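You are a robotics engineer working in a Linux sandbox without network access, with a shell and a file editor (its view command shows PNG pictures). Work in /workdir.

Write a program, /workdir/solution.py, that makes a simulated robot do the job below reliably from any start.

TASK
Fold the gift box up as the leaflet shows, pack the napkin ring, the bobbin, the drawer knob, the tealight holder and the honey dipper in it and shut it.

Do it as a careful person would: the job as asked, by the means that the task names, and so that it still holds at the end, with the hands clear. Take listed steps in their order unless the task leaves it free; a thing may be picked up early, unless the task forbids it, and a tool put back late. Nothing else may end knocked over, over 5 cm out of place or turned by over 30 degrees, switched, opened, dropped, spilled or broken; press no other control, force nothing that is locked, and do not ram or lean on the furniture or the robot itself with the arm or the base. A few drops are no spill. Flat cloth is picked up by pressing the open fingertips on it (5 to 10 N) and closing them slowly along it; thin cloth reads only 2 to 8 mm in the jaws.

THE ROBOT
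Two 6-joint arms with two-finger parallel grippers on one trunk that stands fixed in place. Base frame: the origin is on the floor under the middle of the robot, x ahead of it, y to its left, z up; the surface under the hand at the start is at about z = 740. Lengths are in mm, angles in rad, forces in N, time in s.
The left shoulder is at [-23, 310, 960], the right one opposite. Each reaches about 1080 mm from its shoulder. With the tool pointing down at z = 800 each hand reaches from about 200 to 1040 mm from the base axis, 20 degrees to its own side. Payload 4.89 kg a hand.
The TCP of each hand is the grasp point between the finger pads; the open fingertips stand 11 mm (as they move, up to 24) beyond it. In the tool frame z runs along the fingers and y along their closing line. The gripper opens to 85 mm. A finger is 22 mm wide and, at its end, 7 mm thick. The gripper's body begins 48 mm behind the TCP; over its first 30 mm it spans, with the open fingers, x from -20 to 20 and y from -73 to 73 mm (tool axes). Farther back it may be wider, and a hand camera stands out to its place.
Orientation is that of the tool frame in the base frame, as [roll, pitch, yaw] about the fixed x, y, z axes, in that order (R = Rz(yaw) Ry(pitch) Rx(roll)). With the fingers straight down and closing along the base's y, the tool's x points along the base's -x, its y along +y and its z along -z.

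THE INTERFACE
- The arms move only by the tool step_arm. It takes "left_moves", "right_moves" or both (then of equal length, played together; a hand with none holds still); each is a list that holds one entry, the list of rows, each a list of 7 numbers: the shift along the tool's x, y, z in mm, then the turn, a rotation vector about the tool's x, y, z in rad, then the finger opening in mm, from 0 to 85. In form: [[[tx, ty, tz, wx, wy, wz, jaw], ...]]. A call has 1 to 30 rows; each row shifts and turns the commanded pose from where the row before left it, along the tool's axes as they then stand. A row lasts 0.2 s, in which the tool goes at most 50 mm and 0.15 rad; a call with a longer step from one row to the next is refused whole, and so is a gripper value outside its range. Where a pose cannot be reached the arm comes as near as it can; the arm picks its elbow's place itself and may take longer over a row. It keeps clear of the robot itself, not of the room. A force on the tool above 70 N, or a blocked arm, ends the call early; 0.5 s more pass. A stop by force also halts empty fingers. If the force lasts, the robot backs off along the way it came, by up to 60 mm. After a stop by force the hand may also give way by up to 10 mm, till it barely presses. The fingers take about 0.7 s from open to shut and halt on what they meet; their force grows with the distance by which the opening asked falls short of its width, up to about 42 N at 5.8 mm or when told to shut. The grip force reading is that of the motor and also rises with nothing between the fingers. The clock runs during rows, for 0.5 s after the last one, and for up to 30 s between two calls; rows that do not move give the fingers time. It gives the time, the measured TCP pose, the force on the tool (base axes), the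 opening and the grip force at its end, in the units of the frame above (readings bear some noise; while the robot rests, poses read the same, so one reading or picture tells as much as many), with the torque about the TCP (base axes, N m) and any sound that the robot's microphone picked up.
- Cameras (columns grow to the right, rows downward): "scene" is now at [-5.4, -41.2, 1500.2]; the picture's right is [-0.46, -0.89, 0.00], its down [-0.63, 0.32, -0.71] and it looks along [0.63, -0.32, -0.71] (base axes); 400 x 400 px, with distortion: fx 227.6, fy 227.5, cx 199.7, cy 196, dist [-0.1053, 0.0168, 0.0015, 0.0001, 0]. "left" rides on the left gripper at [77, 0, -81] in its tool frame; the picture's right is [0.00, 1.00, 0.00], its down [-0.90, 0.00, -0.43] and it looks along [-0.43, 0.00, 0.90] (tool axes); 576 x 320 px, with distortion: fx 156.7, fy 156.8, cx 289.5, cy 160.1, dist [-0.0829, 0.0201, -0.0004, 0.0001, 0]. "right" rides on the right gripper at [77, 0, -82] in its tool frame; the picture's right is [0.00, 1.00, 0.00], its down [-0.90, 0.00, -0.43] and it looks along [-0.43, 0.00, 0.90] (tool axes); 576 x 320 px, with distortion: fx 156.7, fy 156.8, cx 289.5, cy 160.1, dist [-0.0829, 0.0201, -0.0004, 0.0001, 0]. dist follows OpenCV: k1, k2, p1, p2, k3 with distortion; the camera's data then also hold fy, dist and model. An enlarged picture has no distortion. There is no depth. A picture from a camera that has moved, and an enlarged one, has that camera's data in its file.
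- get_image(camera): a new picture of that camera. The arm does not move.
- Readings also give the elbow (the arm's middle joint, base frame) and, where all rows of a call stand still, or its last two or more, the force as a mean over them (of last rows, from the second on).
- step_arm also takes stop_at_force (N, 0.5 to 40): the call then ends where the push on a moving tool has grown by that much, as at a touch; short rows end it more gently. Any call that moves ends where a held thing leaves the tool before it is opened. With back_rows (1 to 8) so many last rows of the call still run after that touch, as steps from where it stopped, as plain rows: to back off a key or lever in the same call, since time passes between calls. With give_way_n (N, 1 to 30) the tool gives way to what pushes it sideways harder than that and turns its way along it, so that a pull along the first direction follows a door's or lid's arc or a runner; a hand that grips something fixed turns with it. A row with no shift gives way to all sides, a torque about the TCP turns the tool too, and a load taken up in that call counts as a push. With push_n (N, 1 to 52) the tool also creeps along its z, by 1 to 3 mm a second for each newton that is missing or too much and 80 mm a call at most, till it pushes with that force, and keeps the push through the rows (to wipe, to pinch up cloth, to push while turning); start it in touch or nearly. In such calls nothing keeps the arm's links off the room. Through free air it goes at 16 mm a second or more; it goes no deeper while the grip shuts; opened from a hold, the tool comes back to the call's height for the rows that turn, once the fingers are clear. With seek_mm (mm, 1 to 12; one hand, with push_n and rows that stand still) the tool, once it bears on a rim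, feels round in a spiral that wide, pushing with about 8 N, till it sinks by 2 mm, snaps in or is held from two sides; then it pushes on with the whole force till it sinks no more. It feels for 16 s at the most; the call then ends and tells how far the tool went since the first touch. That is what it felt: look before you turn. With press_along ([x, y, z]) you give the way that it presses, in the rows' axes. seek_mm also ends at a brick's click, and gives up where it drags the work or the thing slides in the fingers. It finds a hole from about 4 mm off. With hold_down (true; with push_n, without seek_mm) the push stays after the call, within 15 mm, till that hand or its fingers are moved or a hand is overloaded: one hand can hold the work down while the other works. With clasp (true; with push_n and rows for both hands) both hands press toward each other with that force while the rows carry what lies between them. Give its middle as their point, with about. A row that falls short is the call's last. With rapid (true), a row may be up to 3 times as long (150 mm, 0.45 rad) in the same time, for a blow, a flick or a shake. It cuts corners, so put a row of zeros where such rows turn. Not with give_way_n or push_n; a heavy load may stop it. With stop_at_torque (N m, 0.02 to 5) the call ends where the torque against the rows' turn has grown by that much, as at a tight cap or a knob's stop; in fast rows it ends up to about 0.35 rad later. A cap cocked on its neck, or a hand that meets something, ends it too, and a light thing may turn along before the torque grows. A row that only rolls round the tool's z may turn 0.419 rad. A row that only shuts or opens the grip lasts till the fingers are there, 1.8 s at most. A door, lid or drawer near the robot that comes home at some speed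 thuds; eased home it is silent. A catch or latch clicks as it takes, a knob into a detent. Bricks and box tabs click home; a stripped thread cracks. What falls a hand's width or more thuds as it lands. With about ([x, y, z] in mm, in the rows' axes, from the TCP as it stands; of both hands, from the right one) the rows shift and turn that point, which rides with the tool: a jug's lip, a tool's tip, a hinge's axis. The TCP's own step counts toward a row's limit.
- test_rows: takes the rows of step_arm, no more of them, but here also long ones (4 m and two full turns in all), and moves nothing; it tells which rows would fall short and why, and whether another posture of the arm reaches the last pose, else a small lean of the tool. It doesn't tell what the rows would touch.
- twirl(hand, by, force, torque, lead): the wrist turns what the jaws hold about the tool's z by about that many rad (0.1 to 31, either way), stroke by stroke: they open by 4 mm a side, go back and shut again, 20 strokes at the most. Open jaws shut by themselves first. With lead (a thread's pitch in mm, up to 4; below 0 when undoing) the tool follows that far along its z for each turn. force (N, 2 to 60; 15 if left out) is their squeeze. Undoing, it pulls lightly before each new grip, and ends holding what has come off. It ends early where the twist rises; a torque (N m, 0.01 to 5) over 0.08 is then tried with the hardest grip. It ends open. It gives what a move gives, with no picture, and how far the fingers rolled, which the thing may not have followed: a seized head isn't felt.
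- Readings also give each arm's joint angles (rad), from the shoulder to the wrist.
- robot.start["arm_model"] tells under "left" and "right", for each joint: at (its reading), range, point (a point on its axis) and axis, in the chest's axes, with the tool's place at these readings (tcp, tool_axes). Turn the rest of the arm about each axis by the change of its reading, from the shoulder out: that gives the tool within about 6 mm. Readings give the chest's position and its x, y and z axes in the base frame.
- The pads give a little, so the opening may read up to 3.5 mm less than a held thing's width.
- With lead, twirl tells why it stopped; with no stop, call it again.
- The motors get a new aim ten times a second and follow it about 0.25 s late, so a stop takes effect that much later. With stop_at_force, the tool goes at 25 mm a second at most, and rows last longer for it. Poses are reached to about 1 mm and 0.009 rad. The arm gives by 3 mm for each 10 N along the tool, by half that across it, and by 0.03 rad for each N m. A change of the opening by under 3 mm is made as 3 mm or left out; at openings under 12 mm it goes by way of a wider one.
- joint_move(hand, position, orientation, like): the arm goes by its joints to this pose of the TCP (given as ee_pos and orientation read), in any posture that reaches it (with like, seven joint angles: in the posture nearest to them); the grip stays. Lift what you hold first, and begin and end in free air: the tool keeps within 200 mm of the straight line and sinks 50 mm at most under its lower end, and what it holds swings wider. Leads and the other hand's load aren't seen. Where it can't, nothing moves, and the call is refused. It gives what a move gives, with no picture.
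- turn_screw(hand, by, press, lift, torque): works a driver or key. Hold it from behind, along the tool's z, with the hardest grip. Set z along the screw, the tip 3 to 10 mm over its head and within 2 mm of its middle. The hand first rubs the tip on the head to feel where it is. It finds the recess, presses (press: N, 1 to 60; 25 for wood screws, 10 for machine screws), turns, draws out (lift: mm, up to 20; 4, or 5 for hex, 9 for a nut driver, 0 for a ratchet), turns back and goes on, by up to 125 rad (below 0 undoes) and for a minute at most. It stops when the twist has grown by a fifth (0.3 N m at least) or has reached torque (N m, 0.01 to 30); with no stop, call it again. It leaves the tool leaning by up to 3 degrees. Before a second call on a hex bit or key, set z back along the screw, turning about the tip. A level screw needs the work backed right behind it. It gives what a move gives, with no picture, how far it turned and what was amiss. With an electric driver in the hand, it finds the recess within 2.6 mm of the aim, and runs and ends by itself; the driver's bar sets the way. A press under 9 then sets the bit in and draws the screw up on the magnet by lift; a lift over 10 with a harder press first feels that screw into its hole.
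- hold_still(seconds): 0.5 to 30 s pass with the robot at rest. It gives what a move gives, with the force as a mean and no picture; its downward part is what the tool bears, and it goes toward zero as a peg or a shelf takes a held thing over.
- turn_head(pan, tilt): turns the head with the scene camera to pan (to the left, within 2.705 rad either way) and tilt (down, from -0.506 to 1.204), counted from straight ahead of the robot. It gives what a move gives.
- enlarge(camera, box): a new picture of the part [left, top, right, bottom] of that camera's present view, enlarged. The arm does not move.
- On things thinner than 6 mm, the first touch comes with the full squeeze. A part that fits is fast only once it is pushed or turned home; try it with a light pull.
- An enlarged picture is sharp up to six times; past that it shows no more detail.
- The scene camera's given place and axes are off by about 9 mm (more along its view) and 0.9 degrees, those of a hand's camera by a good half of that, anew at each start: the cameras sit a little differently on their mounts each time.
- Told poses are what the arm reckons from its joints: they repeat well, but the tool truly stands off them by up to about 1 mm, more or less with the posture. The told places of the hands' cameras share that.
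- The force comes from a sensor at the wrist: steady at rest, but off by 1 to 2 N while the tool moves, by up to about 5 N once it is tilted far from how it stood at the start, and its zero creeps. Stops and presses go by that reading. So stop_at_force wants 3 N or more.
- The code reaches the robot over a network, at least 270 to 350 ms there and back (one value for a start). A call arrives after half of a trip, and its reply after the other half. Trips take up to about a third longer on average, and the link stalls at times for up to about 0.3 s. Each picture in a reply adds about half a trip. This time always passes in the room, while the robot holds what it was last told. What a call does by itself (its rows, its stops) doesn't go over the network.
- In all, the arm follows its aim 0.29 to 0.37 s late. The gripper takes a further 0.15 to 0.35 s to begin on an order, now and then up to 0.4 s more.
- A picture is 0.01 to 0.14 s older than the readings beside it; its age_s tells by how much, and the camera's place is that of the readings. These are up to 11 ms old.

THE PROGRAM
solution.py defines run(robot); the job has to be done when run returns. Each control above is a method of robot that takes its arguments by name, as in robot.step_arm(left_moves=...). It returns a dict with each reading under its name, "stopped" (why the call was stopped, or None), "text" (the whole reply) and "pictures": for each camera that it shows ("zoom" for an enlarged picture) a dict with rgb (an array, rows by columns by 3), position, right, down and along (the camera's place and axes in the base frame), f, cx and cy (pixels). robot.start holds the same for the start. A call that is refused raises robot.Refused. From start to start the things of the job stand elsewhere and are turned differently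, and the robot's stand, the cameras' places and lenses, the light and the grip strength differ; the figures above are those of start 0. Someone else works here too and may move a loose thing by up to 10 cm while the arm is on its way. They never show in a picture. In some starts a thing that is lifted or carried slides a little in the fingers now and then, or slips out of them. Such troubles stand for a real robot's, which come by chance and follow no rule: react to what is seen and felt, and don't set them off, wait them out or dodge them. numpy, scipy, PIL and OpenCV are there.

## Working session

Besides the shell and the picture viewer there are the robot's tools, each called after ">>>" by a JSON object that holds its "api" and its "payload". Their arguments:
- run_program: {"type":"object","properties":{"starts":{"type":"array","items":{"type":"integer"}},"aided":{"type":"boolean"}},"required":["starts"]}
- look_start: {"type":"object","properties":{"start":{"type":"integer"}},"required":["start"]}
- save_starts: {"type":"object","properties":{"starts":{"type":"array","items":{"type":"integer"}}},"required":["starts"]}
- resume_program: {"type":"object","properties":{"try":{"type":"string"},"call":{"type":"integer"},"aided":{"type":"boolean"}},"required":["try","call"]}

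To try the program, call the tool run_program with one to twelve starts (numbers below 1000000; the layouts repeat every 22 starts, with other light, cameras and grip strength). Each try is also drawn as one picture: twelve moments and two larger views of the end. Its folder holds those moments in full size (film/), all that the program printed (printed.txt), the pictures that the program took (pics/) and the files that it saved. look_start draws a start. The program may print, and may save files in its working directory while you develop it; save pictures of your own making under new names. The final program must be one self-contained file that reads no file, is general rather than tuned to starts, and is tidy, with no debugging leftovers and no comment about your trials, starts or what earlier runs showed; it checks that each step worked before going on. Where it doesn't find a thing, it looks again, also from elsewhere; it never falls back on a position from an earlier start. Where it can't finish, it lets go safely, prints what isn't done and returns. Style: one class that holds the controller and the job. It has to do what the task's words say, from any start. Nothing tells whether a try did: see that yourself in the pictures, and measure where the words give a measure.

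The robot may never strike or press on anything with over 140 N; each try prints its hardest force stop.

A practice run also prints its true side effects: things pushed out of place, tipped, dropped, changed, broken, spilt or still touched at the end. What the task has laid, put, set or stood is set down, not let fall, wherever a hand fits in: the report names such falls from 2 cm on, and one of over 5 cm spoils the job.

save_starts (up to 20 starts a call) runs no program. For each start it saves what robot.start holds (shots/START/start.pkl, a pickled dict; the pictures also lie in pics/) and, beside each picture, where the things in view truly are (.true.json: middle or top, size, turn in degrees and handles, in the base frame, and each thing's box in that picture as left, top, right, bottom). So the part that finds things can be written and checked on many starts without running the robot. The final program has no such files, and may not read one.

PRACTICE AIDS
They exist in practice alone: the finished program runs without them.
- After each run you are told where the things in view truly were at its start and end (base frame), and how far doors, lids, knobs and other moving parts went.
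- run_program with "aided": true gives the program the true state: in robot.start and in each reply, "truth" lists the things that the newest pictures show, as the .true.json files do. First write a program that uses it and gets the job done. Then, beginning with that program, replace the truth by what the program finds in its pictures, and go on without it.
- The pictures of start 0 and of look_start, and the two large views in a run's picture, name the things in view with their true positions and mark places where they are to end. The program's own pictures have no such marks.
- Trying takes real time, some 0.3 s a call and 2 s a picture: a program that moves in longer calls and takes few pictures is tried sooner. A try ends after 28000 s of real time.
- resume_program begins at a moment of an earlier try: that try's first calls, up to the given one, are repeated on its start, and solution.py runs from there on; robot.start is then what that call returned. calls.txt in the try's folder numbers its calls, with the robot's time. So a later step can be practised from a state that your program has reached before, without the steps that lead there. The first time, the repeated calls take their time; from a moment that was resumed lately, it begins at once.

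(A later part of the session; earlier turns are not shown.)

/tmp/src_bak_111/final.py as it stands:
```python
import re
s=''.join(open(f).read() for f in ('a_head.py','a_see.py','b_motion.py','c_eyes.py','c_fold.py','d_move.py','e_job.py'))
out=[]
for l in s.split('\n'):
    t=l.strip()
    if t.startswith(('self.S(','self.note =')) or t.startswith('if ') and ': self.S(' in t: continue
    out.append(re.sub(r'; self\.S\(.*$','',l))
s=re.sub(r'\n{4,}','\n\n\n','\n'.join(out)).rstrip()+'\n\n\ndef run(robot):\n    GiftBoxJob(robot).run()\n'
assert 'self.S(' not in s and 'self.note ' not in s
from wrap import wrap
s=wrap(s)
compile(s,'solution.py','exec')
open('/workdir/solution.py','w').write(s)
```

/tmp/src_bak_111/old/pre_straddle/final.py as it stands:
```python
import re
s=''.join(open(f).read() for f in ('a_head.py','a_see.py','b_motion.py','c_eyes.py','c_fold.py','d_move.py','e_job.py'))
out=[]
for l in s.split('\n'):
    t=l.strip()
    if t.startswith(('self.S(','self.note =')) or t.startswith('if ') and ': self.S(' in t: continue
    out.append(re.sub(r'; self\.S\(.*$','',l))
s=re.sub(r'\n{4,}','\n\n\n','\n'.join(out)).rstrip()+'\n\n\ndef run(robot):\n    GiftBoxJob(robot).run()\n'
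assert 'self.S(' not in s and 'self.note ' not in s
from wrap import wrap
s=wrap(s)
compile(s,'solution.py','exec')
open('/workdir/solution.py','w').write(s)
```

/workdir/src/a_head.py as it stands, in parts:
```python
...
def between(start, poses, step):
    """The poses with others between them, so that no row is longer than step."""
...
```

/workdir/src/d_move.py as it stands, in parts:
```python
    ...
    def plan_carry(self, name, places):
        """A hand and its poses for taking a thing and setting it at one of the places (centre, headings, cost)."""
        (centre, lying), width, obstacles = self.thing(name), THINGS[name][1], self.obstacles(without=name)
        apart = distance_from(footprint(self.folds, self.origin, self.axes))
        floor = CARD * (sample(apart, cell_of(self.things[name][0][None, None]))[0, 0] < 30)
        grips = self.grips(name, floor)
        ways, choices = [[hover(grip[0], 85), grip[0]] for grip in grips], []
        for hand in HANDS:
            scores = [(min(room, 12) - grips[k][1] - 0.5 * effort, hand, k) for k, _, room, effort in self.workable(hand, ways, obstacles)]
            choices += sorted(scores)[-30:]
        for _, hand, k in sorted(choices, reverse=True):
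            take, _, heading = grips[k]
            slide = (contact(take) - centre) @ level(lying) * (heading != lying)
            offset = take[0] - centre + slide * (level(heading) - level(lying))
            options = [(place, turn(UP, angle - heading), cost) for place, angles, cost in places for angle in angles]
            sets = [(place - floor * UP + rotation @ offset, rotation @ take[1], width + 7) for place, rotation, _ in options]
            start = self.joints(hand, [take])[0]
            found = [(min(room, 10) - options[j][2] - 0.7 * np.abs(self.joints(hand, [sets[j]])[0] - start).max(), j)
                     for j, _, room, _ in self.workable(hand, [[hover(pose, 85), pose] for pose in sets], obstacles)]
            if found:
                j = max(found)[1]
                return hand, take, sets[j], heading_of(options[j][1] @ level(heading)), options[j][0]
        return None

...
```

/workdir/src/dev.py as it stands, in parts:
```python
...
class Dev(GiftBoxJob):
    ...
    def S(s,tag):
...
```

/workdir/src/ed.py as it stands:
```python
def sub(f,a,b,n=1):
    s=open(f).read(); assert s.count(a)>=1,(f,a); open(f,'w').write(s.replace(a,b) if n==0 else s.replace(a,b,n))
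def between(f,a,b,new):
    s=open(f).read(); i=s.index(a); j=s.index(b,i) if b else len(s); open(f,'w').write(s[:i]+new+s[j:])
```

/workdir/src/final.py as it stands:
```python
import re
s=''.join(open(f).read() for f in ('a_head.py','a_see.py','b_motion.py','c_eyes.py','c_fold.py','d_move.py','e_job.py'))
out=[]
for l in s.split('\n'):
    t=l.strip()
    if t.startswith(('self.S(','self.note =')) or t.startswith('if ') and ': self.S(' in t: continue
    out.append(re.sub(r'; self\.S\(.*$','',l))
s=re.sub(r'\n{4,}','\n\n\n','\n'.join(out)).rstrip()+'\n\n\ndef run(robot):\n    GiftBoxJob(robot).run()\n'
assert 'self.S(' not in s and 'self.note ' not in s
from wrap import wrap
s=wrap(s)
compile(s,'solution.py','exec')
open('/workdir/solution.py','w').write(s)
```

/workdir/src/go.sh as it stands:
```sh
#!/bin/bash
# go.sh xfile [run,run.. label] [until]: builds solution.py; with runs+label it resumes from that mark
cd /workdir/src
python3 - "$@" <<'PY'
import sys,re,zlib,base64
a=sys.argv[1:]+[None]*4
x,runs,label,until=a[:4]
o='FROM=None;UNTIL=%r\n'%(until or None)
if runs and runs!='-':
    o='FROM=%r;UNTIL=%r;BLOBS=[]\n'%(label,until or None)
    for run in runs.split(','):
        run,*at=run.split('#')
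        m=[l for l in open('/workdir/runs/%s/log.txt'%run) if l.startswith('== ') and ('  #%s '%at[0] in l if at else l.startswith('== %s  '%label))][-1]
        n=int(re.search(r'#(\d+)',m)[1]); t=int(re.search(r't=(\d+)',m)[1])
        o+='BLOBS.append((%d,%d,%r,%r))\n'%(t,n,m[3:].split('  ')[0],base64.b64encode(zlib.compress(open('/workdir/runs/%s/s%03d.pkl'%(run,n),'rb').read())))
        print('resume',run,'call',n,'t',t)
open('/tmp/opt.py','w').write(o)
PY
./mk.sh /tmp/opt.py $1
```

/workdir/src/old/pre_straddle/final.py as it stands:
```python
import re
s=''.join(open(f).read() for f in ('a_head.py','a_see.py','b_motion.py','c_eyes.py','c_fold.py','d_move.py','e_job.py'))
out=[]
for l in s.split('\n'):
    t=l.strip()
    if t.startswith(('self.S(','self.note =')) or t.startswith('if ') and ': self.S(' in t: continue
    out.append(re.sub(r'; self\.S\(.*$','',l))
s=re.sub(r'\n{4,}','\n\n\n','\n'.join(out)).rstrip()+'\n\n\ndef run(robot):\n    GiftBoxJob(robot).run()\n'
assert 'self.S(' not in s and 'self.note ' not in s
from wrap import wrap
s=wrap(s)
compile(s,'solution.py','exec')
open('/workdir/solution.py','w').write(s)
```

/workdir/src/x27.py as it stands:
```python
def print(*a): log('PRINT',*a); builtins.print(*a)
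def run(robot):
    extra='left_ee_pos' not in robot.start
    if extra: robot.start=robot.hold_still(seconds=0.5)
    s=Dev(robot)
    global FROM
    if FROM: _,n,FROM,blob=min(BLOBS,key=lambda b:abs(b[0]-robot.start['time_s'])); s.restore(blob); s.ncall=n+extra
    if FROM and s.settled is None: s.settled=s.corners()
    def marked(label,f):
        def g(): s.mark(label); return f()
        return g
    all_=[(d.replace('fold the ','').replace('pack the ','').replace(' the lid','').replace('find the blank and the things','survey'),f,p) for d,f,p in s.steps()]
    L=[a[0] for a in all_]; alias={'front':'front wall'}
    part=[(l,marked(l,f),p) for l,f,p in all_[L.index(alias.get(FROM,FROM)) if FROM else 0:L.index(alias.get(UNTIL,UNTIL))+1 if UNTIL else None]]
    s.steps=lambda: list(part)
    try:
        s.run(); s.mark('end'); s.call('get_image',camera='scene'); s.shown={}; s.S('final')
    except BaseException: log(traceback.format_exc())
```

```bash
cd /workdir/src; python3 final.py; wc -l ../solution.py; cp ../solution.py old/final_123.py; sed -n 64,345p ../solution.py; grep -nE "self\.S\(|\.note\b|truth|open\(|pickle|TODO|start [0-9]|runs?/" ../solution.py; python3 -m pyflakes ../solution.py 2>&1 | head; awk 'length>120' ../solution.py | wc -l
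```

```text
1993 ../solution.py
}
# The folds in their order: how far each is bent, for how many seconds, and the least angle at which it has to rest.
FOLDS = {"right side": (176, 10, 82), "left side": (176, 10, 82),
         "right front ear": (145, 0, 55), "left front ear": (145, 0, 55),
         "right back ear": (162, 0, 55), "left back ear": (162, 0, 55),
         "front wall": (140, 4, 82), "back wall": (94, 3, 27),
         "right lid wing": (180, 1, 90), "lid flap": (135, 0, 52), "left lid wing": (180, 1, 90)}
# The things to pack, in that order: length, width, brightness and warmth of colour, and the place for each in the box.
THINGS = {"honey dipper": (123, 23, 310, 0.19), "tealight holder": (55, 55, 350, 0.18),
          "napkin ring": (44, 44, 235, 0.26), "bobbin": (33, 33, 450, 0.11), "drawer knob": (34, 34, 215, 0.12)}
SLOTS = {"honey dipper": (0, 64), "tealight holder": (-42, 10), "napkin ring": (42, 12),
         "bobbin": (-28, -46), "drawer knob": (36, -44)}
# Pivots along the blank, each with the point of its right edge to push on while that is flat and once it is raised.
SWINGS = {286: ((142.7, -120), (102, -75)), 360: ((144.6, -60), (102, -60)), -100: ((132.2, 300), (97, 300))}
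# Where the holding hand may press, by the part of the box.
BASE_SPOTS = list(itertools.product((-50, -20, 20, 50), (-70, -25, 25, 70)))
REAR_SPOTS = list(itertools.product((-40, 0, 40), (20, 50, 75)))
FRONT_SPOTS = list(itertools.product((-40, 0, 40), (-45, -15)))
LID_SPOTS = list(itertools.product((-50, -20, 20, 50), (185, 225, 265, 305)))


class Trouble(Exception):
    """A step could not be done."""


class Astray(Trouble):
    """The box does not seem to be where it was."""


class OutOfReach(Trouble):
    """A hand fell short of its place."""


def unit(v):
    v = np.asarray(v, float)
    return v / np.linalg.norm(v, axis=-1, keepdims=True)


def sin(degrees):
    return np.sin(np.radians(degrees))


def cos(degrees):
    return np.cos(np.radians(degrees))


def level(heading):
    return np.array([cos(heading), sin(heading), 0])


def heading_of(v):
    return np.degrees(np.arctan2(v[1], v[0]))


def wrapped(degrees):
    return (degrees + 180) % 360 - 180


def turn(axis, degrees):
    return Rotation.from_rotvec(np.asarray(axis, float) * np.radians(degrees)).as_matrix()


def tool_axes(z, x=None, y=None):
    """Tool axes with the fingers along z, and x or y as near as can be to the one given."""
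    z = unit(z)
    x = unit(np.cross(y, z)) if x is None else unit(x - z * (x @ z))
    return np.column_stack([x, np.cross(z, x), z])


def leaning(heading, tilt, spin=0):
    """Tool axes for a hand that leans toward a heading; at spin 0 its camera is on top."""
    toward = level(heading)
    return tool_axes(-cos(tilt) * UP - sin(tilt) * toward, x=sin(tilt) * UP - cos(tilt) * toward) @ turn(UP, spin)


def tip_length(jaw):
    return np.interp(jaw, [0, 20, 40, 60, 72, 85], [TIP, 24.1, 22.7, 18.9, 15.5, 10.8])


def touching(point, axes, way=-UP):
    """The pose in which the shut fingers' foremost edge, seen along way, is at the point."""
    corner = axes @ (np.clip(5 * way @ axes, -1, 1) * [11, 7, 0] + [0, 0, TIP])
    return point - corner, axes, 0


def contact(pose):
    """Where shut fingers in this pose touch a level face."""
    return 2 * pose[0] - touching(pose[0], pose[1])[0]


def shifted(pose, shift):
    return (pose[0] + shift, *pose[1:])


def hover(pose, height=75):
    """The pose lifted until the fingertips are that high over the table."""
    place, axes, jaw = pose
    tip = place[2] + tip_length(jaw) * axes[2, 2] - 11 * abs(axes[2, 0]) - (7 + jaw / 2) * abs(axes[2, 1])
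    return shifted(pose, max(0, height - tip) * UP)


def with_lid(pose, angle):
    """A pose over the flat lid, moved along with the point under it as the lid rises by that angle."""
    return shifted(pose, max(0, contact(pose)[1] - 101.7) * (sin(angle) * UP + (cos(angle) - 1) * Y))


def crease_of(name, folds=None, along=0):
    """A point of a panel's crease, the way the panel lies when unfolded and the way it folds to."""
    parent, point, way, _ = PANELS[name]
    rotation, shift = panel_frames(folds or {})[parent]
    point = np.array([*point + along * np.abs(way[::-1]), CARD / 2])
    return rotation @ point + shift, rotation @ [*way, 0], rotation @ UP


def pushing(crease, radius, angles, axes):
    """Poses in which shut fingers bear on a panel's outer face as it stands at these angles."""
    point, out, up = crease
    normals = [cos(a) * up - sin(a) * out for a in angles]
    return [touching(point + radius * (cos(a) * out + sin(a) * up) - CARD / 2 * normal, axes, normal)
            for a, normal in zip(angles, normals)]


def beside(crease, axes, far, high):
    """The pose of upright shut fingers whose inner lower edge is so far out from a crease and so high."""
    return crease[0] + crease[1] * (far + 11) + UP * (high + TIP), axes, 0


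def astride(crease, way, far, high, lean, jaw):
    """The pose in which the outer fingertip is so far out from the front wall's crease and so high."""
    point, out, _ = crease
    across, along = UP * sin(lean) - out * cos(lean), -out * sin(lean) - UP * cos(lean)
    place = point + out * far + UP * high + across * jaw / 2 - along * tip_length(jaw)
    return place, tool_axes(along, y=way * across), jaw


def nipping(crease, way, inside, high, lean):
    """The pose in which the outer finger holds the front wall upright and the inner fingertip is at that place."""
    jaw = (inside + 1) / cos(lean) if lean > 0 else (inside + 1) * cos(lean) + (high - 48.5) * sin(lean)
    return astride(crease, way, jaw * cos(lean) - inside, high - jaw * sin(lean), lean, jaw)


def rolled(crease, way, angle):
    """The nipping pose in which the inner wall is rolled over by that angle."""
    inside, high = 6.7 + 36 * sin(angle) - 1.5 * cos(angle), 48.5 + 36 * cos(angle) + 1.5 * sin(angle)
    return nipping(crease, way, inside, high, np.interp(angle, [70, 150], [40, -10]))


def between(start, poses, step):
    """The poses with others between them, so that no row is longer than step."""
    path = []
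    for pose in poses:
        twist = Rotation.from_matrix(start[1].T @ pose[1]).as_rotvec()
        rows = max(1, int(np.ceil(max(np.linalg.norm(pose[0] - start[0]) / step, np.linalg.norm(twist) / 0.14))))
        for k in np.arange(1, rows + 1) / rows:
            axes = start[1] @ Rotation.from_rotvec(k * twist).as_matrix()
            path.append((start[0] + k * (pose[0] - start[0]), axes, pose[2]))
        start = pose
    return path


def panel_frames(folds):
    """For each panel the turn and shift that take it from the flat blank to its place in the box's frame."""
    frames = {None: (np.eye(3), np.zeros(3))}
    for name, (parent, crease, way, _) in PANELS.items():
        rotation, shift = frames[parent]
        own = turn([way[1], -way[0], 0], folds.get(name, 0))
        crease = np.array([*crease, CARD / 2])
        frames[name] = rotation @ own, shift + rotation @ (crease - own @ crease)
    return frames


def outline_of(name, frames, height=CARD / 2):
    rotation, shift = frames[name]
    return np.array([(x, y, height) for x, y in PANELS[name][3]]) @ rotation.T + shift


def shoulder(hand):
    return np.array([60.0, -420.0 * SIDE[hand], 960.0])


def joints_for(hand, poses):
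    """Joint angles with the elbow up for each pose; NaN where it is out of reach."""
    side = SIDE[hand]
    place, axes = np.array([p[0] for p in poses]), np.array([p[1] for p in poses])
    along = axes[:, :, 2]
    wrist = place - 242 * along - shoulder(hand)
    with np.errstate(invalid="ignore"):
        pan = np.arctan2(wrist[:, 1], wrist[:, 0]) - np.arcsin(134 * side / np.hypot(wrist[:, 0], wrist[:, 1]))
        out = np.outer(np.cos(pan), X) + np.outer(np.sin(pan), Y)
        across = np.cross(UP, out)
        link = unit(np.cross(along, across))
        far, high = ((wrist - 100 * link) * out).sum(1), (wrist - 100 * link)[:, 2]
        elbow = np.arccos((far ** 2 + high ** 2 - 425 ** 2 - 392 ** 2) / (2 * 425 * 392))
    lift = np.arctan2(far, high) - np.arctan2(392 * np.sin(elbow), 425 + 392 * np.cos(elbow))
    pitch = (lift + elbow + np.arctan2(link[:, 2], (link * out).sum(1)) + 1.3) % (2 * np.pi) - 1.3
    yaw = np.arccos(np.clip(side * (along * across).sum(1), -1, 1))
    roll = side * np.arctan2((link * axes[:, :, 1]).sum(1), -(link * axes[:, :, 0]).sum(1))
    return np.column_stack([side * pan, lift, elbow, pitch, yaw, roll])


RADII = np.array([60, 50, 55, 38, 40, 40, 40, 40, 27, 24, 19, 16, 16, 11, 11], float)
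SLACK = np.repeat([10, -8], [5, 10])    # added to the radii against a moving panel, which may swing wider than planned
FINGERS = 13    # where the fingers begin among an arm's capsules


def arm_shape(hand, q, jaw=0):
    """TCP, tool axes and the ends of the capsules that enclose the arm, for each row of joint angles."""
    side, q = SIDE[hand], np.atleast_2d(q)[:, :, None]
    out = np.cos(side * q[:, 0]) * X + np.sin(side * q[:, 0]) * Y
    across = side * np.cross(UP, out)
    upper, fore = (np.sin(a) * out + np.cos(a) * UP for a in (q[:, 1], q[:, 1] + q[:, 2]))
    pitch = q[:, 3] - q[:, 1] - q[:, 2]
    link = np.cos(pitch) * out + np.sin(pitch) * UP
    z = np.cos(q[:, 4]) * across + np.sin(q[:, 4]) * (np.sin(pitch) * out - np.cos(pitch) * UP)
    x = side * np.cross(link, z) * np.sin(q[:, 5]) - link * np.cos(q[:, 5])
    y = np.cross(z, x)
    root = shoulder(hand) + 138 * across
    elbow = root - 131 * across + 425 * upper
    first = elbow + 392 * fore
    second = first + 127 * across
    wrist = second + 100 * link
    tcp = wrist + 242 * z
    half, tip = np.reshape(jaw, (-1, 1)) / 2, np.reshape(tip_length(jaw), (-1, 1))

    def at(a, b, c):
        return tcp + a * x + b * y + c * z
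    ends = [(root - 100 * across, root + 20 * across), (root, root + 400 * upper),
            (elbow + 20 * across, elbow + 140 * across), (elbow, first), (first - 20 * across, second),
            (second - 10 * link, wrist + 10 * link), (wrist - 20 * z, wrist + 100 * z),
            (at(0, 0, -142), at(0, 0, -88)), (at(45, 0, -108), at(81, 0, -99)),
            (at(-38, -12, -106), at(-38, 12, -106)), (at(0, -47, -66), at(0, 47, -66))]
    ends += [(at(0, k * (half + 14), tip - 47), at(0, k * (48 + half / 4), -62)) for k in (-1, 1)]
    ends += [(at(0, k * (half + 1), tip - 10), at(0, k * (half + 6), tip - 40)) for k in (-1, 1)]
    return tcp, np.stack([x, y, z], -1), np.array(ends).transpose(2, 0, 1, 3)


def gaps(ends, radii, others, other_radii):
    """Least gap between two sets of capsules, (..., n, 2, 3) and (..., m, 2, 3)."""
    a, b = ends[..., :, None, :, :], others[..., None, :, :, :]
    u, v, w = a[..., 1, :] - a[..., 0, :], b[..., 1, :] - b[..., 0, :], a[..., 0, :] - b[..., 0, :]
    uu, vv, uv, uw, vw = (np.einsum("...i,...i", p, q) for p, q in ((u, u), (v, v), (u, v), (u, w), (v, w)))
    s = np.clip((uv * vw - uw * vv) / (uu * vv - uv * uv + 1e-3), 0, 1)
    t = np.clip((uv * s + vw) / (vv + 1e-6), 0, 1)
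    s = np.clip((uv * t - uw) / (uu + 1e-6), 0, 1)
    apart = np.linalg.norm(w + u * s[..., None] - v * t[..., None], axis=-1)
    return (apart - radii[:, None] - other_radii).min((-1, -2))


def joint_course(hand, stops):
    """Joint angles, row by row, through joint-space stops, easing in and out of each leg."""
    rows = []
    for a, b in zip(stops, stops[1:]):
        tcp, axes, _ = arm_shape(hand, np.linspace(a, b, 9))
        twist = Rotation.from_matrix(axes[:-1].transpose(0, 2, 1) @ axes[1:]).magnitude().max()
        span = 8 * max(np.linalg.norm(np.diff(tcp, axis=0), axis=1).max() / 100, twist / 0.42)
        count = int(np.ceil(max(1.25 * span, np.sqrt(4 * span), 1)))
        speed = np.minimum(1, 5 * np.minimum(np.arange(count) + 0.5, np.arange(count)[::-1] + 0.5) / count)
        rows += list(a + np.outer(np.cumsum(speed) / speed.sum(), b - a))
    return np.array(rows)


LOOKING = [leaning(*angles) for angles in itertools.product(range(0, 360, 30), (0, 15, 30, 45, 60), range(0, 360, 45))]
HOLDING = [leaning(*angles)
           for angles in itertools.product(range(0, 360, 20), (25, 35, 45), (0, 35, -35, 90, -90, 180))]


AROUND = unit([p for p in itertools.product((-1, 0, 1), repeat=3) if any(p)])


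def camera_pose(view, mount):
    return view["place"] + view["axes"] @ mount[:3], view["axes"] @ Rotation.from_rotvec(mount[3:]).as_matrix()


def project(view, mount, points):
    """Columns and rows at which points show in a picture."""
    place, axes = camera_pose(view, mount)
    local = (points - place) @ axes
    return view["f"] * local[..., :2] / np.maximum(local[..., 2:], 5) + view["centre"]


def sample(image, pixels, border=0):
    pixels = np.clip(pixels, -1e4, 1e4).astype(np.float32)
python3.13: No module named pyflakes
0
```

```bash
cd /workdir; grep -n "#" solution.py | sed -E 's/^([0-9]+):.*#/\1: #/' | cut -c1-140; cat my/ends.py
```

```text
23: # from the TCP to the end of the shut fingers
25: # the angle to which an ear is bent outward when its side is creased
27: # a hand's camera and the middle of its clear view
29: # Each hand's views of the flat blank: where along it, from how far, which way, and the way of the picture's width.
31: # Where to look for the things: from the workplace inward and along the table's edge.
43: # The blank: for each panel its parent, a point of its crease, the way it lies from there, and its outline.
65: # The folds in their order: how far each is bent, for how many seconds, and the least angle at which it has to rest.
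71: # The things to pack, in that order: length, width, brightness and warmth of colour, and the place for each in the box.
76: # Pivots along the blank, each with the point of its right edge to push on while that is flat and once it is raised.
78: # Where the holding hand may press, by the part of the box.
265: # added to the radii against a moving panel, which may swing wider than planned
266: # where the fingers begin among an arm's capsules
541: # The box's floor is judged only from close above.
571: # A patch that runs into an unseen part is not whole, but a thing may well lie against the box.
611: # the hand that presses the box down
612: # capsules, in tool axes, around what the hands carry
613: # those that give usable pictures
615: # for each camera's red, green and blue
617: # where the things lie, and where those that are sought were last
618: # for a thing that has slipped out, the tries left to set it down anew
621: # whether the base may be up in the air, after the lid was held flat
622: # after a failure the choice of postures is varied
624: # ----- readings and moves -----
662: # rows are relative, so the aim must follow an unloaded hand that is off its course
718: # ----- keeping clear -----
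877: # ----- one hand holds, the other works -----
950: # ----- seeing -----
1130: # one that is not creased yet cannot stand inward
1151: # the table behind the lid's place, under it, and before the box
1222: # ----- folding -----
1237: # it is up already and has given way
1320: # which way round, and the slant toward the robot
1362: # Pushed close to the wall's top first, the card breaks at the lower of the two creases there.
1366: # the ears must lie flat against the wall, or the inner wall lands on them
1390: # Rocking walks the tabs over the base into their slots.
1496: # the box and both hands give a little as the flap is pushed in
1500: # The finger eases off only once the flap's edge is well inside.
1508: # A flap that lies on the wall holds the lid higher.
1518: # ----- moving the things and the blank -----
1540: # The thing's widest part, 11 high, lies equally far inside the pads' end and their lower side.
1593: # the fingers may have hidden it
1601: # a sudden grip jolts the wrist
1672: # A thing may roll under the finger, so the finger's broad way lies along the stroke and it starts well back.
1890: # What has fallen into the box may lie on another thing or in its room, so it is set in its own place.
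1894: # nearer by, there are more grips
1900: # ----- the job -----
import sys,glob,cv2,numpy as np
ims=[]
for d in sorted(glob.glob('/workdir/runs/%s*'%sys.argv[1])):
    z=sorted(f for f in glob.glob(d+'/pics/*zoom*.png'))
    for k in map(int,sys.argv[2].split(',')):
        im=cv2.resize(cv2.imread(z[k]),(460,255),interpolation=cv2.INTER_AREA); cv2.putText(im,d.split('start')[1],(4,16),0,.6,(0,255,255),2); ims.append(im)
ims+=[ims[0]*0]*(-len(ims)%3)
cv2.imwrite('/workdir/my/'+sys.argv[3],np.vstack([np.hstack(ims[i:i+3]) for i in range(0,len(ims),3)]))
```

```bash
cd /workdir/src; cp a_head.py old/a_head_123.py; PYTHONPATH=. python3 - <<'E'
from ed import *
between('a_head.py','THINGS = {','# Pivots along','''THINGS = {"napkin ring": (44, 44, 235, 0.26), "bobbin": (33, 33, 450, 0.11), "drawer knob": (34, 34, 215, 0.12),
          "tealight holder": (55, 55, 350, 0.18), "honey dipper": (123, 23, 310, 0.19)}
SLOTS = {"napkin ring": (42, 12), "bobbin": (-28, -46), "drawer knob": (36, -44),
         "tealight holder": (-42, 10), "honey dipper": (0, 64)}
''')
sub('d_move.py','''                j = max(found)[1]
''','''                j = max(found)[1]
                self.S('carry plan %s %s score %.1f place %s' % (name, hand, max(found)[0], options[j][0][:2]))
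''')
E
./go.sh x27.py
```

```text
(no output)
```

>>> {"api": "run_program", "payload": {"starts": [800096,800097,800098,800100,800103,800104,800105,800108], "aided": true}}

```text
start 800096: the program ran to its end; ended at 784 s after 319 calls; force stops 0; side effects: none; picture: runs/123_start800096/film.png
truly, at the start (base frame, mm): gift box middle [631.0, -224.0, 742.0], turned 11.0 degrees; napkin ring middle [700.0, -628.0, 751.0], turned -143.0 degrees; gift box inside top [631.0, -222.0, 743.0], turned 11.0 degrees; bobbin middle [533.0, -509.0, 752.0], turned -94.0 degrees; drawer knob middle [722.0, -516.0, 752.0], turned 5.0 degrees; tealight holder middle [903.0, -484.0, 751.0], turned 19.0 degrees; honey dipper middle [893.0, -601.0, 751.0], turned 82.0 degrees; gift box lid middle [584.0, 18.0, 741.0], turned to 0.1 degrees (shut 90.0, open 0.0); gift box back wall middle [607.0, -100.0, 742.0], turned to -0.1 degrees (shut 90.0, open 0.0); gift box left lid wing middle [474.0, 0.0, 741.0], turned to 0.0 degrees (shut 90.0, open 0.0); gift box left back ear middle [489.0, -124.0, 742.0], turned to -0.0 degrees (shut 90.0, open 0.0); gift box right lid wing middle [692.0, 43.0, 741.0], turned to 0.0 degrees (shut 90.0, open 0.0); gift box lid flap middle [561.0, 132.0, 741.0], turned to -0.0 degrees (shut 90.0, open 0.0); gift box right back ear middle [725.0, -78.0, 742.0], turned to -0.0 degrees (shut 90.0, open 0.0); gift box left side middle [512.0, -247.0, 742.0], turned to -0.0 degrees (shut 90.0, open 0.0); gift box right side middle [749.0, -200.0, 742.0], turned to -0.0 degrees (shut 90.0, open 0.0)
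truly, at the end (base frame, mm): gift box middle [579.0, -160.0, 741.0], turned 1.0 degrees; napkin ring middle [621.0, -150.0, 754.0], turned -111.0 degrees; gift box inside top [579.0, -159.0, 743.0], turned 1.0 degrees; bobbin middle [551.0, -208.0, 755.0], turned -14.0 degrees; drawer knob middle [616.0, -204.0, 755.0], turned 81.0 degrees; tealight holder middle [539.0, -150.0, 754.0], turned 35.0 degrees; honey dipper middle [583.0, -95.0, 754.0], turned -179.0 degrees; vane middle [545.0, 433.0, 768.0], turned -90.0 degrees; vane hub middle [570.0, 605.0, 749.0], turned -90.0 degrees; vane middle [601.0, 433.0, 768.0], turned -90.0 degrees
truly, parts that move: gift box lid turns from 90 (shut) to 0 (open) degrees: 0.1 at the start, -1.5 to 93 on the way, 93 at the end; gift box back wall turns from 90 (shut) to 0 (open) degrees: -0.1 at the start, -0.1 to 90.5 on the way, 87.4 at the end; gift box left lid wing turns from 90 (shut) to 0 (open) degrees: 0 at the start, 0 to 172 on the way, 97.2 at the end; gift box left back ear turns from 90 (shut) to 0 (open) degrees: -0 at the start, -76.2 to 161.7 on the way, 89.4 at the end; gift box right lid wing turns from 90 (shut) to 0 (open) degrees: 0 at the start, 0 to 172 on the way, 96.7 at the end; gift box lid flap turns from 90 (shut) to 0 (open) degrees: -0 at the start, -0 to 131 on the way, 86.7 at the end; gift box right back ear turns from 90 (shut) to 0 (open) degrees: -0 at the start, -78.4 to 157.3 on the way, 89.4 at the end; gift box left side turns from 90 (shut) to 0 (open) degrees: -0 at the start, -0 to 160.1 on the way, 89.3 at the end
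Trying again: the box is not where it was.
The box is folded, packed and shut.

start 800097: the program ran to its end; ended at 964 s after 379 calls; force stops 0; side effects: none; picture: runs/123_start800097/film.png
truly, at the start (base frame, mm): gift box middle [645.0, 525.0, 742.0], turned 90.0 degrees; napkin ring middle [965.0, 378.0, 751.0], turned -121.0 degrees; gift box inside top [643.0, 525.0, 743.0], turned 90.0 degrees; bobbin middle [815.0, 161.0, 752.0], turned 18.0 degrees; drawer knob middle [1050.0, 190.0, 752.0], turned 20.0 degrees; tealight holder middle [887.0, 342.0, 751.0], turned -85.0 degrees; honey dipper middle [896.0, 135.0, 751.0], turned 70.0 degrees; gift box left back ear middle [519.0, 406.0, 742.0], turned to -0.0 degrees (shut 90.0, open 0.0); gift box left lid wing middle [395.0, 416.0, 741.0], turned to 0.0 degrees (shut 90.0, open 0.0); gift box back wall middle [519.0, 526.0, 742.0], turned to -0.1 degrees (shut 90.0, open 0.0); gift box lid middle [398.0, 527.0, 741.0], turned to 0.1 degrees (shut 90.0, open 0.0); gift box left side middle [644.0, 405.0, 742.0], turned to -0.0 degrees (shut 90.0, open 0.0); gift box lid flap middle [282.0, 527.0, 741.0], turned to -0.0 degrees (shut 90.0, open 0.0); gift box right lid wing middle [396.0, 638.0, 741.0], turned to 0.0 degrees (shut 90.0, open 0.0); gift box right back ear middle [520.0, 647.0, 742.0], turned to -0.0 degrees (shut 90.0, open 0.0); gift box right side middle [645.0, 646.0, 742.0], turned to -0.0 degrees (shut 90.0, open 0.0)
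truly, at the end (base frame, mm): gift box middle [685.0, 330.0, 741.0], turned 47.0 degrees; napkin ring middle [705.0, 368.0, 754.0], turned -59.0 degrees; gift box inside top [684.0, 331.0, 743.0], turned 47.0 degrees; drawer knob middle [737.0, 332.0, 755.0], turned 157.0 degrees; tealight holder middle [649.0, 306.0, 754.0], turned 147.0 degrees; honey dipper middle [638.0, 376.0, 754.0], turned 47.0 degrees
truly, parts that move: gift box left back ear turns from 90 (shut) to 0 (open) degrees: -0 at the start, -71.6 to 160.7 on the way, 89.4 at the end; gift box left lid wing turns from 90 (shut) to 0 (open) degrees: 0 at the start, 0 to 172 on the way, 97.7 at the end; gift box back wall turns from 90 (shut) to 0 (open) degrees: -0.1 at the start, -0.1 to 90.5 on the way, 87.4 at the end; gift box lid turns from 90 (shut) to 0 (open) degrees: 0.1 at the start, -2 to 92.5 on the way, 92.5 at the end; gift box left side turns from 90 (shut) to 0 (open) degrees: -0 at the start, -0 to 158.6 on the way, 89.2 at the end; gift box lid flap turns from 90 (shut) to 0 (open) degrees: -0 at the start, -0 to 132.5 on the way, 87.1 at the end; gift box right lid wing turns from 90 (shut) to 0 (open) degrees: 0 at the start, 0 to 172 on the way, 96.9 at the end; gift box right back ear turns from 90 (shut) to 0 (open) degrees: -0 at the start, -78.8 to 157 on the way, 89.4 at the end
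The box is folded, packed and shut.

start 800098: the program ran to its end; ended at 881 s after 340 calls; force stops 0; side effects: none; picture: runs/123_start800098/film.png
truly, at the start (base frame, mm): gift box middle [690.0, 434.0, 742.0], turned 58.0 degrees; napkin ring middle [879.0, 126.0, 751.0], turned 33.0 degrees; gift box inside top [688.0, 435.0, 743.0], turned 58.0 degrees; bobbin middle [808.0, 172.0, 752.0], turned -179.0 degrees; drawer knob middle [887.0, 256.0, 752.0], turned 56.0 degrees; tealight holder middle [985.0, 297.0, 751.0], turned -122.0 degrees; honey dipper middle [987.0, 150.0, 751.0], turned -140.0 degrees; gift box back wall middle [582.0, 500.0, 742.0], turned to -0.1 degrees (shut 90.0, open 0.0); gift box right back ear middle [646.0, 602.0, 742.0], turned to -0.0 degrees (shut 90.0, open 0.0); gift box left back ear middle [520.0, 397.0, 742.0], turned to -0.0 degrees (shut 90.0, open 0.0); gift box right side middle [753.0, 537.0, 742.0], turned to -0.0 degrees (shut 90.0, open 0.0); gift box left side middle [626.0, 331.0, 742.0], turned to -0.0 degrees (shut 90.0, open 0.0); gift box lid middle [480.0, 563.0, 741.0], turned to 0.1 degrees (shut 90.0, open 0.0); box leaflet middle [862.0, 631.0, 873.0], turned -40.0 degrees; gift box right lid wing middle [535.0, 659.0, 741.0], turned to 0.0 degrees (shut 90.0, open 0.0); gift box left lid wing middle [419.0, 470.0, 741.0], turned to 0.0 degrees (shut 90.0, open 0.0)
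truly, at the end (base frame, mm): gift box middle [598.0, 263.0, 741.0], turned 45.0 degrees; napkin ring middle [618.0, 302.0, 754.0], turned 82.0 degrees; gift box inside top [597.0, 264.0, 743.0], turned 45.0 degrees; bobbin middle [610.0, 208.0, 755.0], turned 136.0 degrees; tealight holder middle [558.0, 241.0, 754.0], turned -107.0 degrees; honey dipper middle [548.0, 311.0, 754.0], turned -136.0 degrees; gift box right back ear middle [577.0, 382.0, 766.0], turned to 89.4 degrees (shut 90.0, open 0.0); gift box back wall middle [525.0, 335.0, 766.0], turned to 87.5 degrees (shut 90.0, open 0.0)
truly, parts that move: gift box back wall turns from 90 (shut) to 0 (open) degrees: -0.1 at the start, -0.1 to 90.5 on the way, 87.5 at the end; gift box right back ear turns from 90 (shut) to 0 (open) degrees: -0 at the start, -78.9 to 158.2 on the way, 89.4 at the end; gift box left back ear turns from 90 (shut) to 0 (open) degrees: -0 at the start, -74.7 to 160.5 on the way, 89.4 at the end; gift box right side turns from 90 (shut) to 0 (open) degrees: -0 at the start, -0 to 161.1 on the way, 88.9 at the end; gift box left side turns from 90 (shut) to 0 (open) degrees: -0 at the start, -0 to 159.6 on the way, 89.4 at the end; gift box lid turns from 90 (shut) to 0 (open) degrees: 0.1 at the start, -0.1 to 93.5 on the way, 93.5 at the end; gift box right lid wing turns from 90 (shut) to 0 (open) degrees: 0 at the start, 0 to 172 on the way, 97 at the end; gift box left lid wing turns from 90 (shut) to 0 (open) degrees: 0 at the start, 0 to 172 on the way, 96.5 at the end
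The box is folded, packed and shut.

start 800100: the program ran to its end; ended at 835 s after 333 calls; force stops 0; side effects: none; picture: runs/123_start800100/film.png
truly, at the start (base frame, mm): gift box middle [618.0, -179.0, 741.0], turned 22.0 degrees; napkin ring middle [669.0, -522.0, 751.0], turned -101.0 degrees; gift box inside top [617.0, -178.0, 743.0], turned 22.0 degrees; bobbin middle [820.0, -598.0, 752.0], turned 119.0 degrees; drawer knob middle [853.0, -504.0, 752.0], turned -8.0 degrees; tealight holder middle [693.0, -419.0, 751.0], turned -27.0 degrees; honey dipper middle [586.0, -500.0, 751.0], turned 117.0 degrees; gift box back wall middle [571.0, -63.0, 741.0], turned to -0.0 degrees (shut 90.0, open 0.0); gift box left back ear middle [459.0, -108.0, 741.0], turned to 0.0 degrees (shut 90.0, open 0.0); gift box lid middle [526.0, 49.0, 741.0], turned to 0.0 degrees (shut 90.0, open 0.0); gift box right back ear middle [683.0, -18.0, 741.0], turned to 0.0 degrees (shut 90.0, open 0.0); gift box left lid wing middle [421.0, 11.0, 741.0], turned to 0.0 degrees (shut 90.0, open 0.0); gift box left front ear middle [553.0, -343.0, 741.0], turned to -0.0 degrees (shut 90.0, open 0.0); gift box right lid wing middle [627.0, 94.0, 741.0], turned to 0.0 degrees (shut 90.0, open 0.0); gift box left side middle [506.0, -224.0, 741.0], turned to 0.0 degrees (shut 90.0, open 0.0); gift box right side middle [730.0, -134.0, 741.0], turned to 0.0 degrees (shut 90.0, open 0.0)
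truly, at the end (base frame, mm): gift box middle [570.0, -150.0, 741.0], turned 7.0 degrees; napkin ring middle [610.0, -131.0, 754.0], turned -63.0 degrees; gift box inside top [569.0, -148.0, 743.0], turned 7.0 degrees; bobbin middle [545.0, -204.0, 755.0], turned -140.0 degrees; drawer knob middle [610.0, -189.0, 755.0], turned 74.0 degrees; tealight holder middle [525.0, -143.0, 754.0], turned 25.0 degrees; honey dipper middle [561.0, -83.0, 754.0], turned -173.0 degrees; vane middle [545.0, 483.0, 768.0], turned -90.0 degrees; vane middle [601.0, 483.0, 768.0], turned -90.0 degrees; vane hub middle [570.0, 655.0, 749.0], turned -90.0 degrees; vane middle [657.0, 483.0, 768.0], turned -90.0 degrees
truly, parts that move: gift box back wall turns from 90 (shut) to 0 (open) degrees: -0 at the start, -0 to 90.5 on the way, 88.6 at the end; gift box left back ear turns from 90 (shut) to 0 (open) degrees: 0 at the start, -75 to 157 on the way, 89.5 at the end; gift box lid turns from 90 (shut) to 0 (open) degrees: 0 at the start, -1.7 to 92.9 on the way, 92.9 at the end; gift box right back ear turns from 90 (shut) to 0 (open) degrees: 0 at the start, -78.3 to 160.4 on the way, 89.5 at the end; gift box left lid wing turns from 90 (shut) to 0 (open) degrees: 0 at the start, 0 to 172 on the way, 98.1 at the end; gift box left front ear turns from 90 (shut) to 0 (open) degrees: -0 at the start, -75 to 142.4 on the way, 89.6 at the end; gift box right lid wing turns from 90 (shut) to 0 (open) degrees: 0 at the start, 0 to 172 on the way, 97.3 at the end; gift box left side turns from 90 (shut) to 0 (open) degrees: 0 at the start, 0 to 159.7 on the way, 89.7 at the end
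The box is folded, packed and shut.

start 800103: the program ran to its end; ended at 866 s after 335 calls; force stops 0; side effects: none; picture: runs/123_start800103/film.png
truly, at the start (base frame, mm): gift box middle [740.0, 289.0, 741.0], turned 36.0 degrees; napkin ring middle [1092.0, 231.0, 751.0], turned -107.0 degrees; gift box inside top [739.0, 291.0, 743.0], turned 36.0 degrees; bobbin middle [831.0, 19.0, 752.0], turned -10.0 degrees; drawer knob middle [944.0, 337.0, 752.0], turned 116.0 degrees; tealight holder middle [1019.0, 141.0, 751.0], turned -37.0 degrees; honey dipper middle [892.0, 152.0, 753.0], turned 145.0 degrees; gift box left lid wing middle [504.0, 427.0, 741.0], turned to 0.0 degrees (shut 90.0, open 0.0); gift box left back ear middle [569.0, 321.0, 741.0], turned to 0.0 degrees (shut 90.0, open 0.0); gift box lid middle [596.0, 489.0, 741.0], turned to 0.0 degrees (shut 90.0, open 0.0); gift box back wall middle [666.0, 392.0, 741.0], turned to -0.0 degrees (shut 90.0, open 0.0); gift box lid flap middle [528.0, 583.0, 741.0], turned to 0.0 degrees (shut 90.0, open 0.0); gift box left side middle [642.0, 219.0, 741.0], turned to 0.0 degrees (shut 90.0, open 0.0); gift box right lid wing middle [684.0, 557.0, 741.0], turned to 0.0 degrees (shut 90.0, open 0.0); gift box left front ear middle [716.0, 116.0, 741.0], turned to -0.0 degrees (shut 90.0, open 0.0); gift box right back ear middle [764.0, 461.0, 741.0], turned to 0.0 degrees (shut 90.0, open 0.0)
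truly, at the end (base frame, mm): gift box middle [621.0, 258.0, 741.0], turned 44.0 degrees; napkin ring middle [642.0, 296.0, 754.0], turned -18.0 degrees; gift box inside top [620.0, 259.0, 743.0], turned 44.0 degrees; bobbin middle [633.0, 201.0, 755.0], turned -71.0 degrees; drawer knob middle [676.0, 253.0, 755.0], turned -170.0 degrees; tealight holder middle [580.0, 235.0, 754.0], turned 172.0 degrees; honey dipper middle [574.0, 308.0, 754.0], turned -136.0 degrees
truly, parts that move: gift box left lid wing turns from 90 (shut) to 0 (open) degrees: 0 at the start, 0 to 172 on the way, 97.6 at the end; gift box left back ear turns from 90 (shut) to 0 (open) degrees: 0 at the start, -73.7 to 163.3 on the way, 89.5 at the end; gift box lid turns from 90 (shut) to 0 (open) degrees: 0 at the start, -1.5 to 93.7 on the way, 93.7 at the end; gift box back wall turns from 90 (shut) to 0 (open) degrees: -0 at the start, -0 to 90.5 on the way, 88 at the end; gift box lid flap turns from 90 (shut) to 0 (open) degrees: 0 at the start, 0 to 130.1 on the way, 86.2 at the end; gift box left side turns from 90 (shut) to 0 (open) degrees: 0 at the start, 0 to 159.3 on the way, 90 at the end; gift box right lid wing turns from 90 (shut) to 0 (open) degrees: 0 at the start, 0 to 172 on the way, 96.7 at the end; gift box left front ear turns from 90 (shut) to 0 (open) degrees: -0 at the start, -73.7 to 146 on the way, 89.6 at the end
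The box is folded, packed and shut.

start 800104: the program ran to its end; ended at 869 s after 318 calls; force stops 0; side effects: none; picture: runs/123_start800104/film.png
truly, at the start (base frame, mm): gift box middle [687.0, 411.0, 741.0], turned 38.0 degrees; napkin ring middle [1005.0, 265.0, 751.0], turned -43.0 degrees; gift box inside top [686.0, 412.0, 743.0], turned 38.0 degrees; bobbin middle [922.0, 261.0, 752.0], turned -74.0 degrees; drawer knob middle [920.0, 74.0, 752.0], turned -161.0 degrees; tealight holder middle [815.0, 15.0, 751.0], turned -86.0 degrees; honey dipper middle [1084.0, 185.0, 751.0], turned 48.0 degrees; gift box left back ear middle [515.0, 437.0, 741.0], turned to 0.0 degrees (shut 90.0, open 0.0); gift box left side middle [591.0, 337.0, 741.0], turned to 0.0 degrees (shut 90.0, open 0.0); gift box back wall middle [610.0, 510.0, 741.0], turned to -0.0 degrees (shut 90.0, open 0.0); gift box left lid wing middle [447.0, 541.0, 741.0], turned to 0.0 degrees (shut 90.0, open 0.0); gift box left front ear middle [669.0, 236.0, 741.0], turned to -0.0 degrees (shut 90.0, open 0.0); gift box lid middle [537.0, 606.0, 741.0], turned to 0.0 degrees (shut 90.0, open 0.0); gift box front wall middle [764.0, 311.0, 741.0], turned to -0.0 degrees (shut 90.0, open 0.0); gift box right back ear middle [706.0, 583.0, 741.0], turned to 0.0 degrees (shut 90.0, open 0.0); gift box wall top middle [780.0, 289.0, 741.0], turned to 0.0 degrees (shut 90.0, open 0.0)
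truly, at the end (base frame, mm): gift box middle [593.0, 272.0, 741.0], turned 43.0 degrees; napkin ring middle [616.0, 311.0, 754.0], turned 15.0 degrees; gift box inside top [592.0, 273.0, 743.0], turned 43.0 degrees; bobbin middle [604.0, 218.0, 755.0], turned -136.0 degrees; tealight holder middle [554.0, 254.0, 754.0], turned -102.0 degrees; honey dipper middle [553.0, 328.0, 754.0], turned -137.0 degrees; gift box right back ear middle [576.0, 392.0, 766.0], turned to 89.4 degrees (shut 90.0, open 0.0); gift box back wall middle [523.0, 347.0, 766.0], turned to 87.5 degrees (shut 90.0, open 0.0)
truly, parts that move: gift box left back ear turns from 90 (shut) to 0 (open) degrees: 0 at the start, -75.8 to 159 on the way, 89.4 at the end; gift box left side turns from 90 (shut) to 0 (open) degrees: 0 at the start, 0 to 159.9 on the way, 90 at the end; gift box back wall turns from 90 (shut) to 0 (open) degrees: -0 at the start, -0 to 90.5 on the way, 87.5 at the end; gift box left lid wing turns from 90 (shut) to 0 (open) degrees: 0 at the start, 0 to 172 on the way, 97.7 at the end; gift box left front ear turns from 90 (shut) to 0 (open) degrees: -0 at the start, -75.8 to 142.1 on the way, 89.6 at the end; gift box lid turns from 90 (shut) to 0 (open) degrees: 0 at the start, -2.1 to 93.2 on the way, 93.2 at the end; gift box front wall turns from 90 (shut) to 0 (open) degrees: -0 at the start, -0 to 92.8 on the way, 89.4 at the end; gift box right back ear turns from 90 (shut) to 0 (open) degrees: 0 at the start, -78.9 to 159.8 on the way, 89.4 at the end
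The box is folded, packed and shut.

start 800105: the program ran to its end; ended at 832 s after 322 calls; force stops 0; side effects: none; picture: runs/123_start800105/film.png
truly, at the start (base frame, mm): gift box middle [656.0, -215.0, 742.0], turned -4.0 degrees; napkin ring middle [686.0, -600.0, 751.0], turned -24.0 degrees; gift box inside top [656.0, -213.0, 743.0], turned -4.0 degrees; bobbin middle [755.0, -498.0, 752.0], turned 56.0 degrees; drawer knob middle [551.0, -522.0, 752.0], turned -133.0 degrees; tealight holder middle [901.0, -409.0, 751.0], turned -116.0 degrees; honey dipper middle [863.0, -489.0, 751.0], turned 11.0 degrees; gift box left back ear middle [543.0, -82.0, 742.0], turned to -0.0 degrees (shut 90.0, open 0.0); gift box left lid wing middle [561.0, 41.0, 741.0], turned to 0.0 degrees (shut 90.0, open 0.0); gift box back wall middle [664.0, -89.0, 742.0], turned to -0.1 degrees (shut 90.0, open 0.0); gift box lid middle [671.0, 31.0, 741.0], turned to 0.1 degrees (shut 90.0, open 0.0); gift box left side middle [535.0, -207.0, 742.0], turned to -0.0 degrees (shut 90.0, open 0.0); gift box lid flap middle [679.0, 147.0, 741.0], turned to -0.0 degrees (shut 90.0, open 0.0); gift box right lid wing middle [782.0, 27.0, 741.0], turned to 0.0 degrees (shut 90.0, open 0.0); gift box right back ear middle [784.0, -97.0, 742.0], turned to -0.0 degrees (shut 90.0, open 0.0); gift box left front ear middle [527.0, -334.0, 742.0], turned to -0.0 degrees (shut 90.0, open 0.0)
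truly, at the end (base frame, mm): gift box middle [571.0, -150.0, 741.0], turned 4.0 degrees; napkin ring middle [611.0, -135.0, 754.0], turned 25.0 degrees; gift box inside top [571.0, -149.0, 743.0], turned 4.0 degrees; bobbin middle [545.0, -201.0, 755.0], turned 132.0 degrees; drawer knob middle [609.0, -191.0, 755.0], turned -54.0 degrees; tealight holder middle [528.0, -143.0, 754.0], turned -127.0 degrees; honey dipper middle [564.0, -83.0, 754.0], turned 4.0 degrees; vane middle [545.0, 483.0, 768.0], turned -90.0 degrees; vane middle [601.0, 483.0, 768.0], turned -90.0 degrees; vane hub middle [570.0, 655.0, 749.0], turned -90.0 degrees; vane middle [657.0, 483.0, 768.0], turned -90.0 degrees
truly, parts that move: gift box left back ear turns from 90 (shut) to 0 (open) degrees: -0 at the start, -74.5 to 157.6 on the way, 89.4 at the end; gift box left lid wing turns from 90 (shut) to 0 (open) degrees: 0 at the start, 0 to 171.9 on the way, 97.2 at the end; gift box back wall turns from 90 (shut) to 0 (open) degrees: -0.1 at the start, -0.1 to 90.5 on the way, 87.4 at the end; gift box lid turns from 90 (shut) to 0 (open) degrees: 0.1 at the start, -1.7 to 92.7 on the way, 92.7 at the end; gift box left side turns from 90 (shut) to 0 (open) degrees: -0 at the start, -0 to 159.6 on the way, 89.3 at the end; gift box lid flap turns from 90 (shut) to 0 (open) degrees: -0 at the start, -0 to 129.6 on the way, 86.9 at the end; gift box right lid wing turns from 90 (shut) to 0 (open) degrees: 0 at the start, 0 to 172 on the way, 97.3 at the end; gift box right back ear turns from 90 (shut) to 0 (open) degrees: -0 at the start, -77.8 to 158.4 on the way, 89.4 at the end
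The box is folded, packed and shut.

start 800108: the program ran to its end; ended at 872 s after 343 calls; force stops 0; side effects: none; picture: runs/123_start800108/film.png
truly, at the start (base frame, mm): gift box middle [692.0, 354.0, 741.0], turned 82.0 degrees; napkin ring middle [913.0, 176.0, 751.0], turned -137.0 degrees; gift box inside top [691.0, 354.0, 743.0], turned 82.0 degrees; bobbin middle [1064.0, 129.0, 752.0], turned 169.0 degrees; drawer knob middle [1000.0, 214.0, 752.0], turned -65.0 degrees; tealight holder middle [770.0, 136.0, 751.0], turned -68.0 degrees; honey dipper middle [847.0, 30.0, 751.0], turned 84.0 degrees; gift box back wall middle [568.0, 371.0, 741.0], turned to -0.0 degrees (shut 90.0, open 0.0); gift box lid middle [448.0, 388.0, 741.0], turned to 0.0 degrees (shut 90.0, open 0.0); gift box left lid wing middle [430.0, 279.0, 741.0], turned to 0.0 degrees (shut 90.0, open 0.0); gift box left back ear middle [552.0, 252.0, 741.0], turned to 0.0 degrees (shut 90.0, open 0.0); gift box right lid wing middle [460.0, 498.0, 741.0], turned to 0.0 degrees (shut 90.0, open 0.0); gift box lid flap middle [334.0, 404.0, 741.0], turned to 0.0 degrees (shut 90.0, open 0.0); gift box right back ear middle [585.0, 491.0, 741.0], turned to 0.0 degrees (shut 90.0, open 0.0); gift box left side middle [676.0, 235.0, 741.0], turned to 0.0 degrees (shut 90.0, open 0.0); gift box right side middle [709.0, 474.0, 741.0], turned to 0.0 degrees (shut 90.0, open 0.0)
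truly, at the end (base frame, mm): gift box middle [619.0, 255.0, 741.0], turned 46.0 degrees; napkin ring middle [639.0, 294.0, 754.0], turned -91.0 degrees; gift box inside top [618.0, 256.0, 743.0], turned 46.0 degrees; bobbin middle [640.0, 198.0, 755.0], turned 102.0 degrees; drawer knob middle [673.0, 253.0, 755.0], turned -65.0 degrees; honey dipper middle [569.0, 300.0, 754.0], turned 46.0 degrees
truly, parts that move: gift box back wall turns from 90 (shut) to 0 (open) degrees: -0 at the start, -0 to 90.5 on the way, 88.4 at the end; gift box lid turns from 90 (shut) to 0 (open) degrees: 0 at the start, -2 to 93.5 on the way, 93.5 at the end; gift box left lid wing turns from 90 (shut) to 0 (open) degrees: 0 at the start, 0 to 169.4 on the way, 96.1 at the end; gift box left back ear turns from 90 (shut) to 0 (open) degrees: 0 at the start, -74.5 to 161.1 on the way, 89.5 at the end; gift box right lid wing turns from 90 (shut) to 0 (open) degrees: 0 at the start, 0 to 172 on the way, 96.9 at the end; gift box lid flap turns from 90 (shut) to 0 (open) degrees: 0 at the start, 0 to 131 on the way, 86.4 at the end; gift box right back ear turns from 90 (shut) to 0 (open) degrees: 0 at the start, -78.9 to 157 on the way, 89.5 at the end; gift box left side turns from 90 (shut) to 0 (open) degrees: 0 at the start, 0 to 159.5 on the way, 90.1 at the end
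The box is folded, packed and shut.
```

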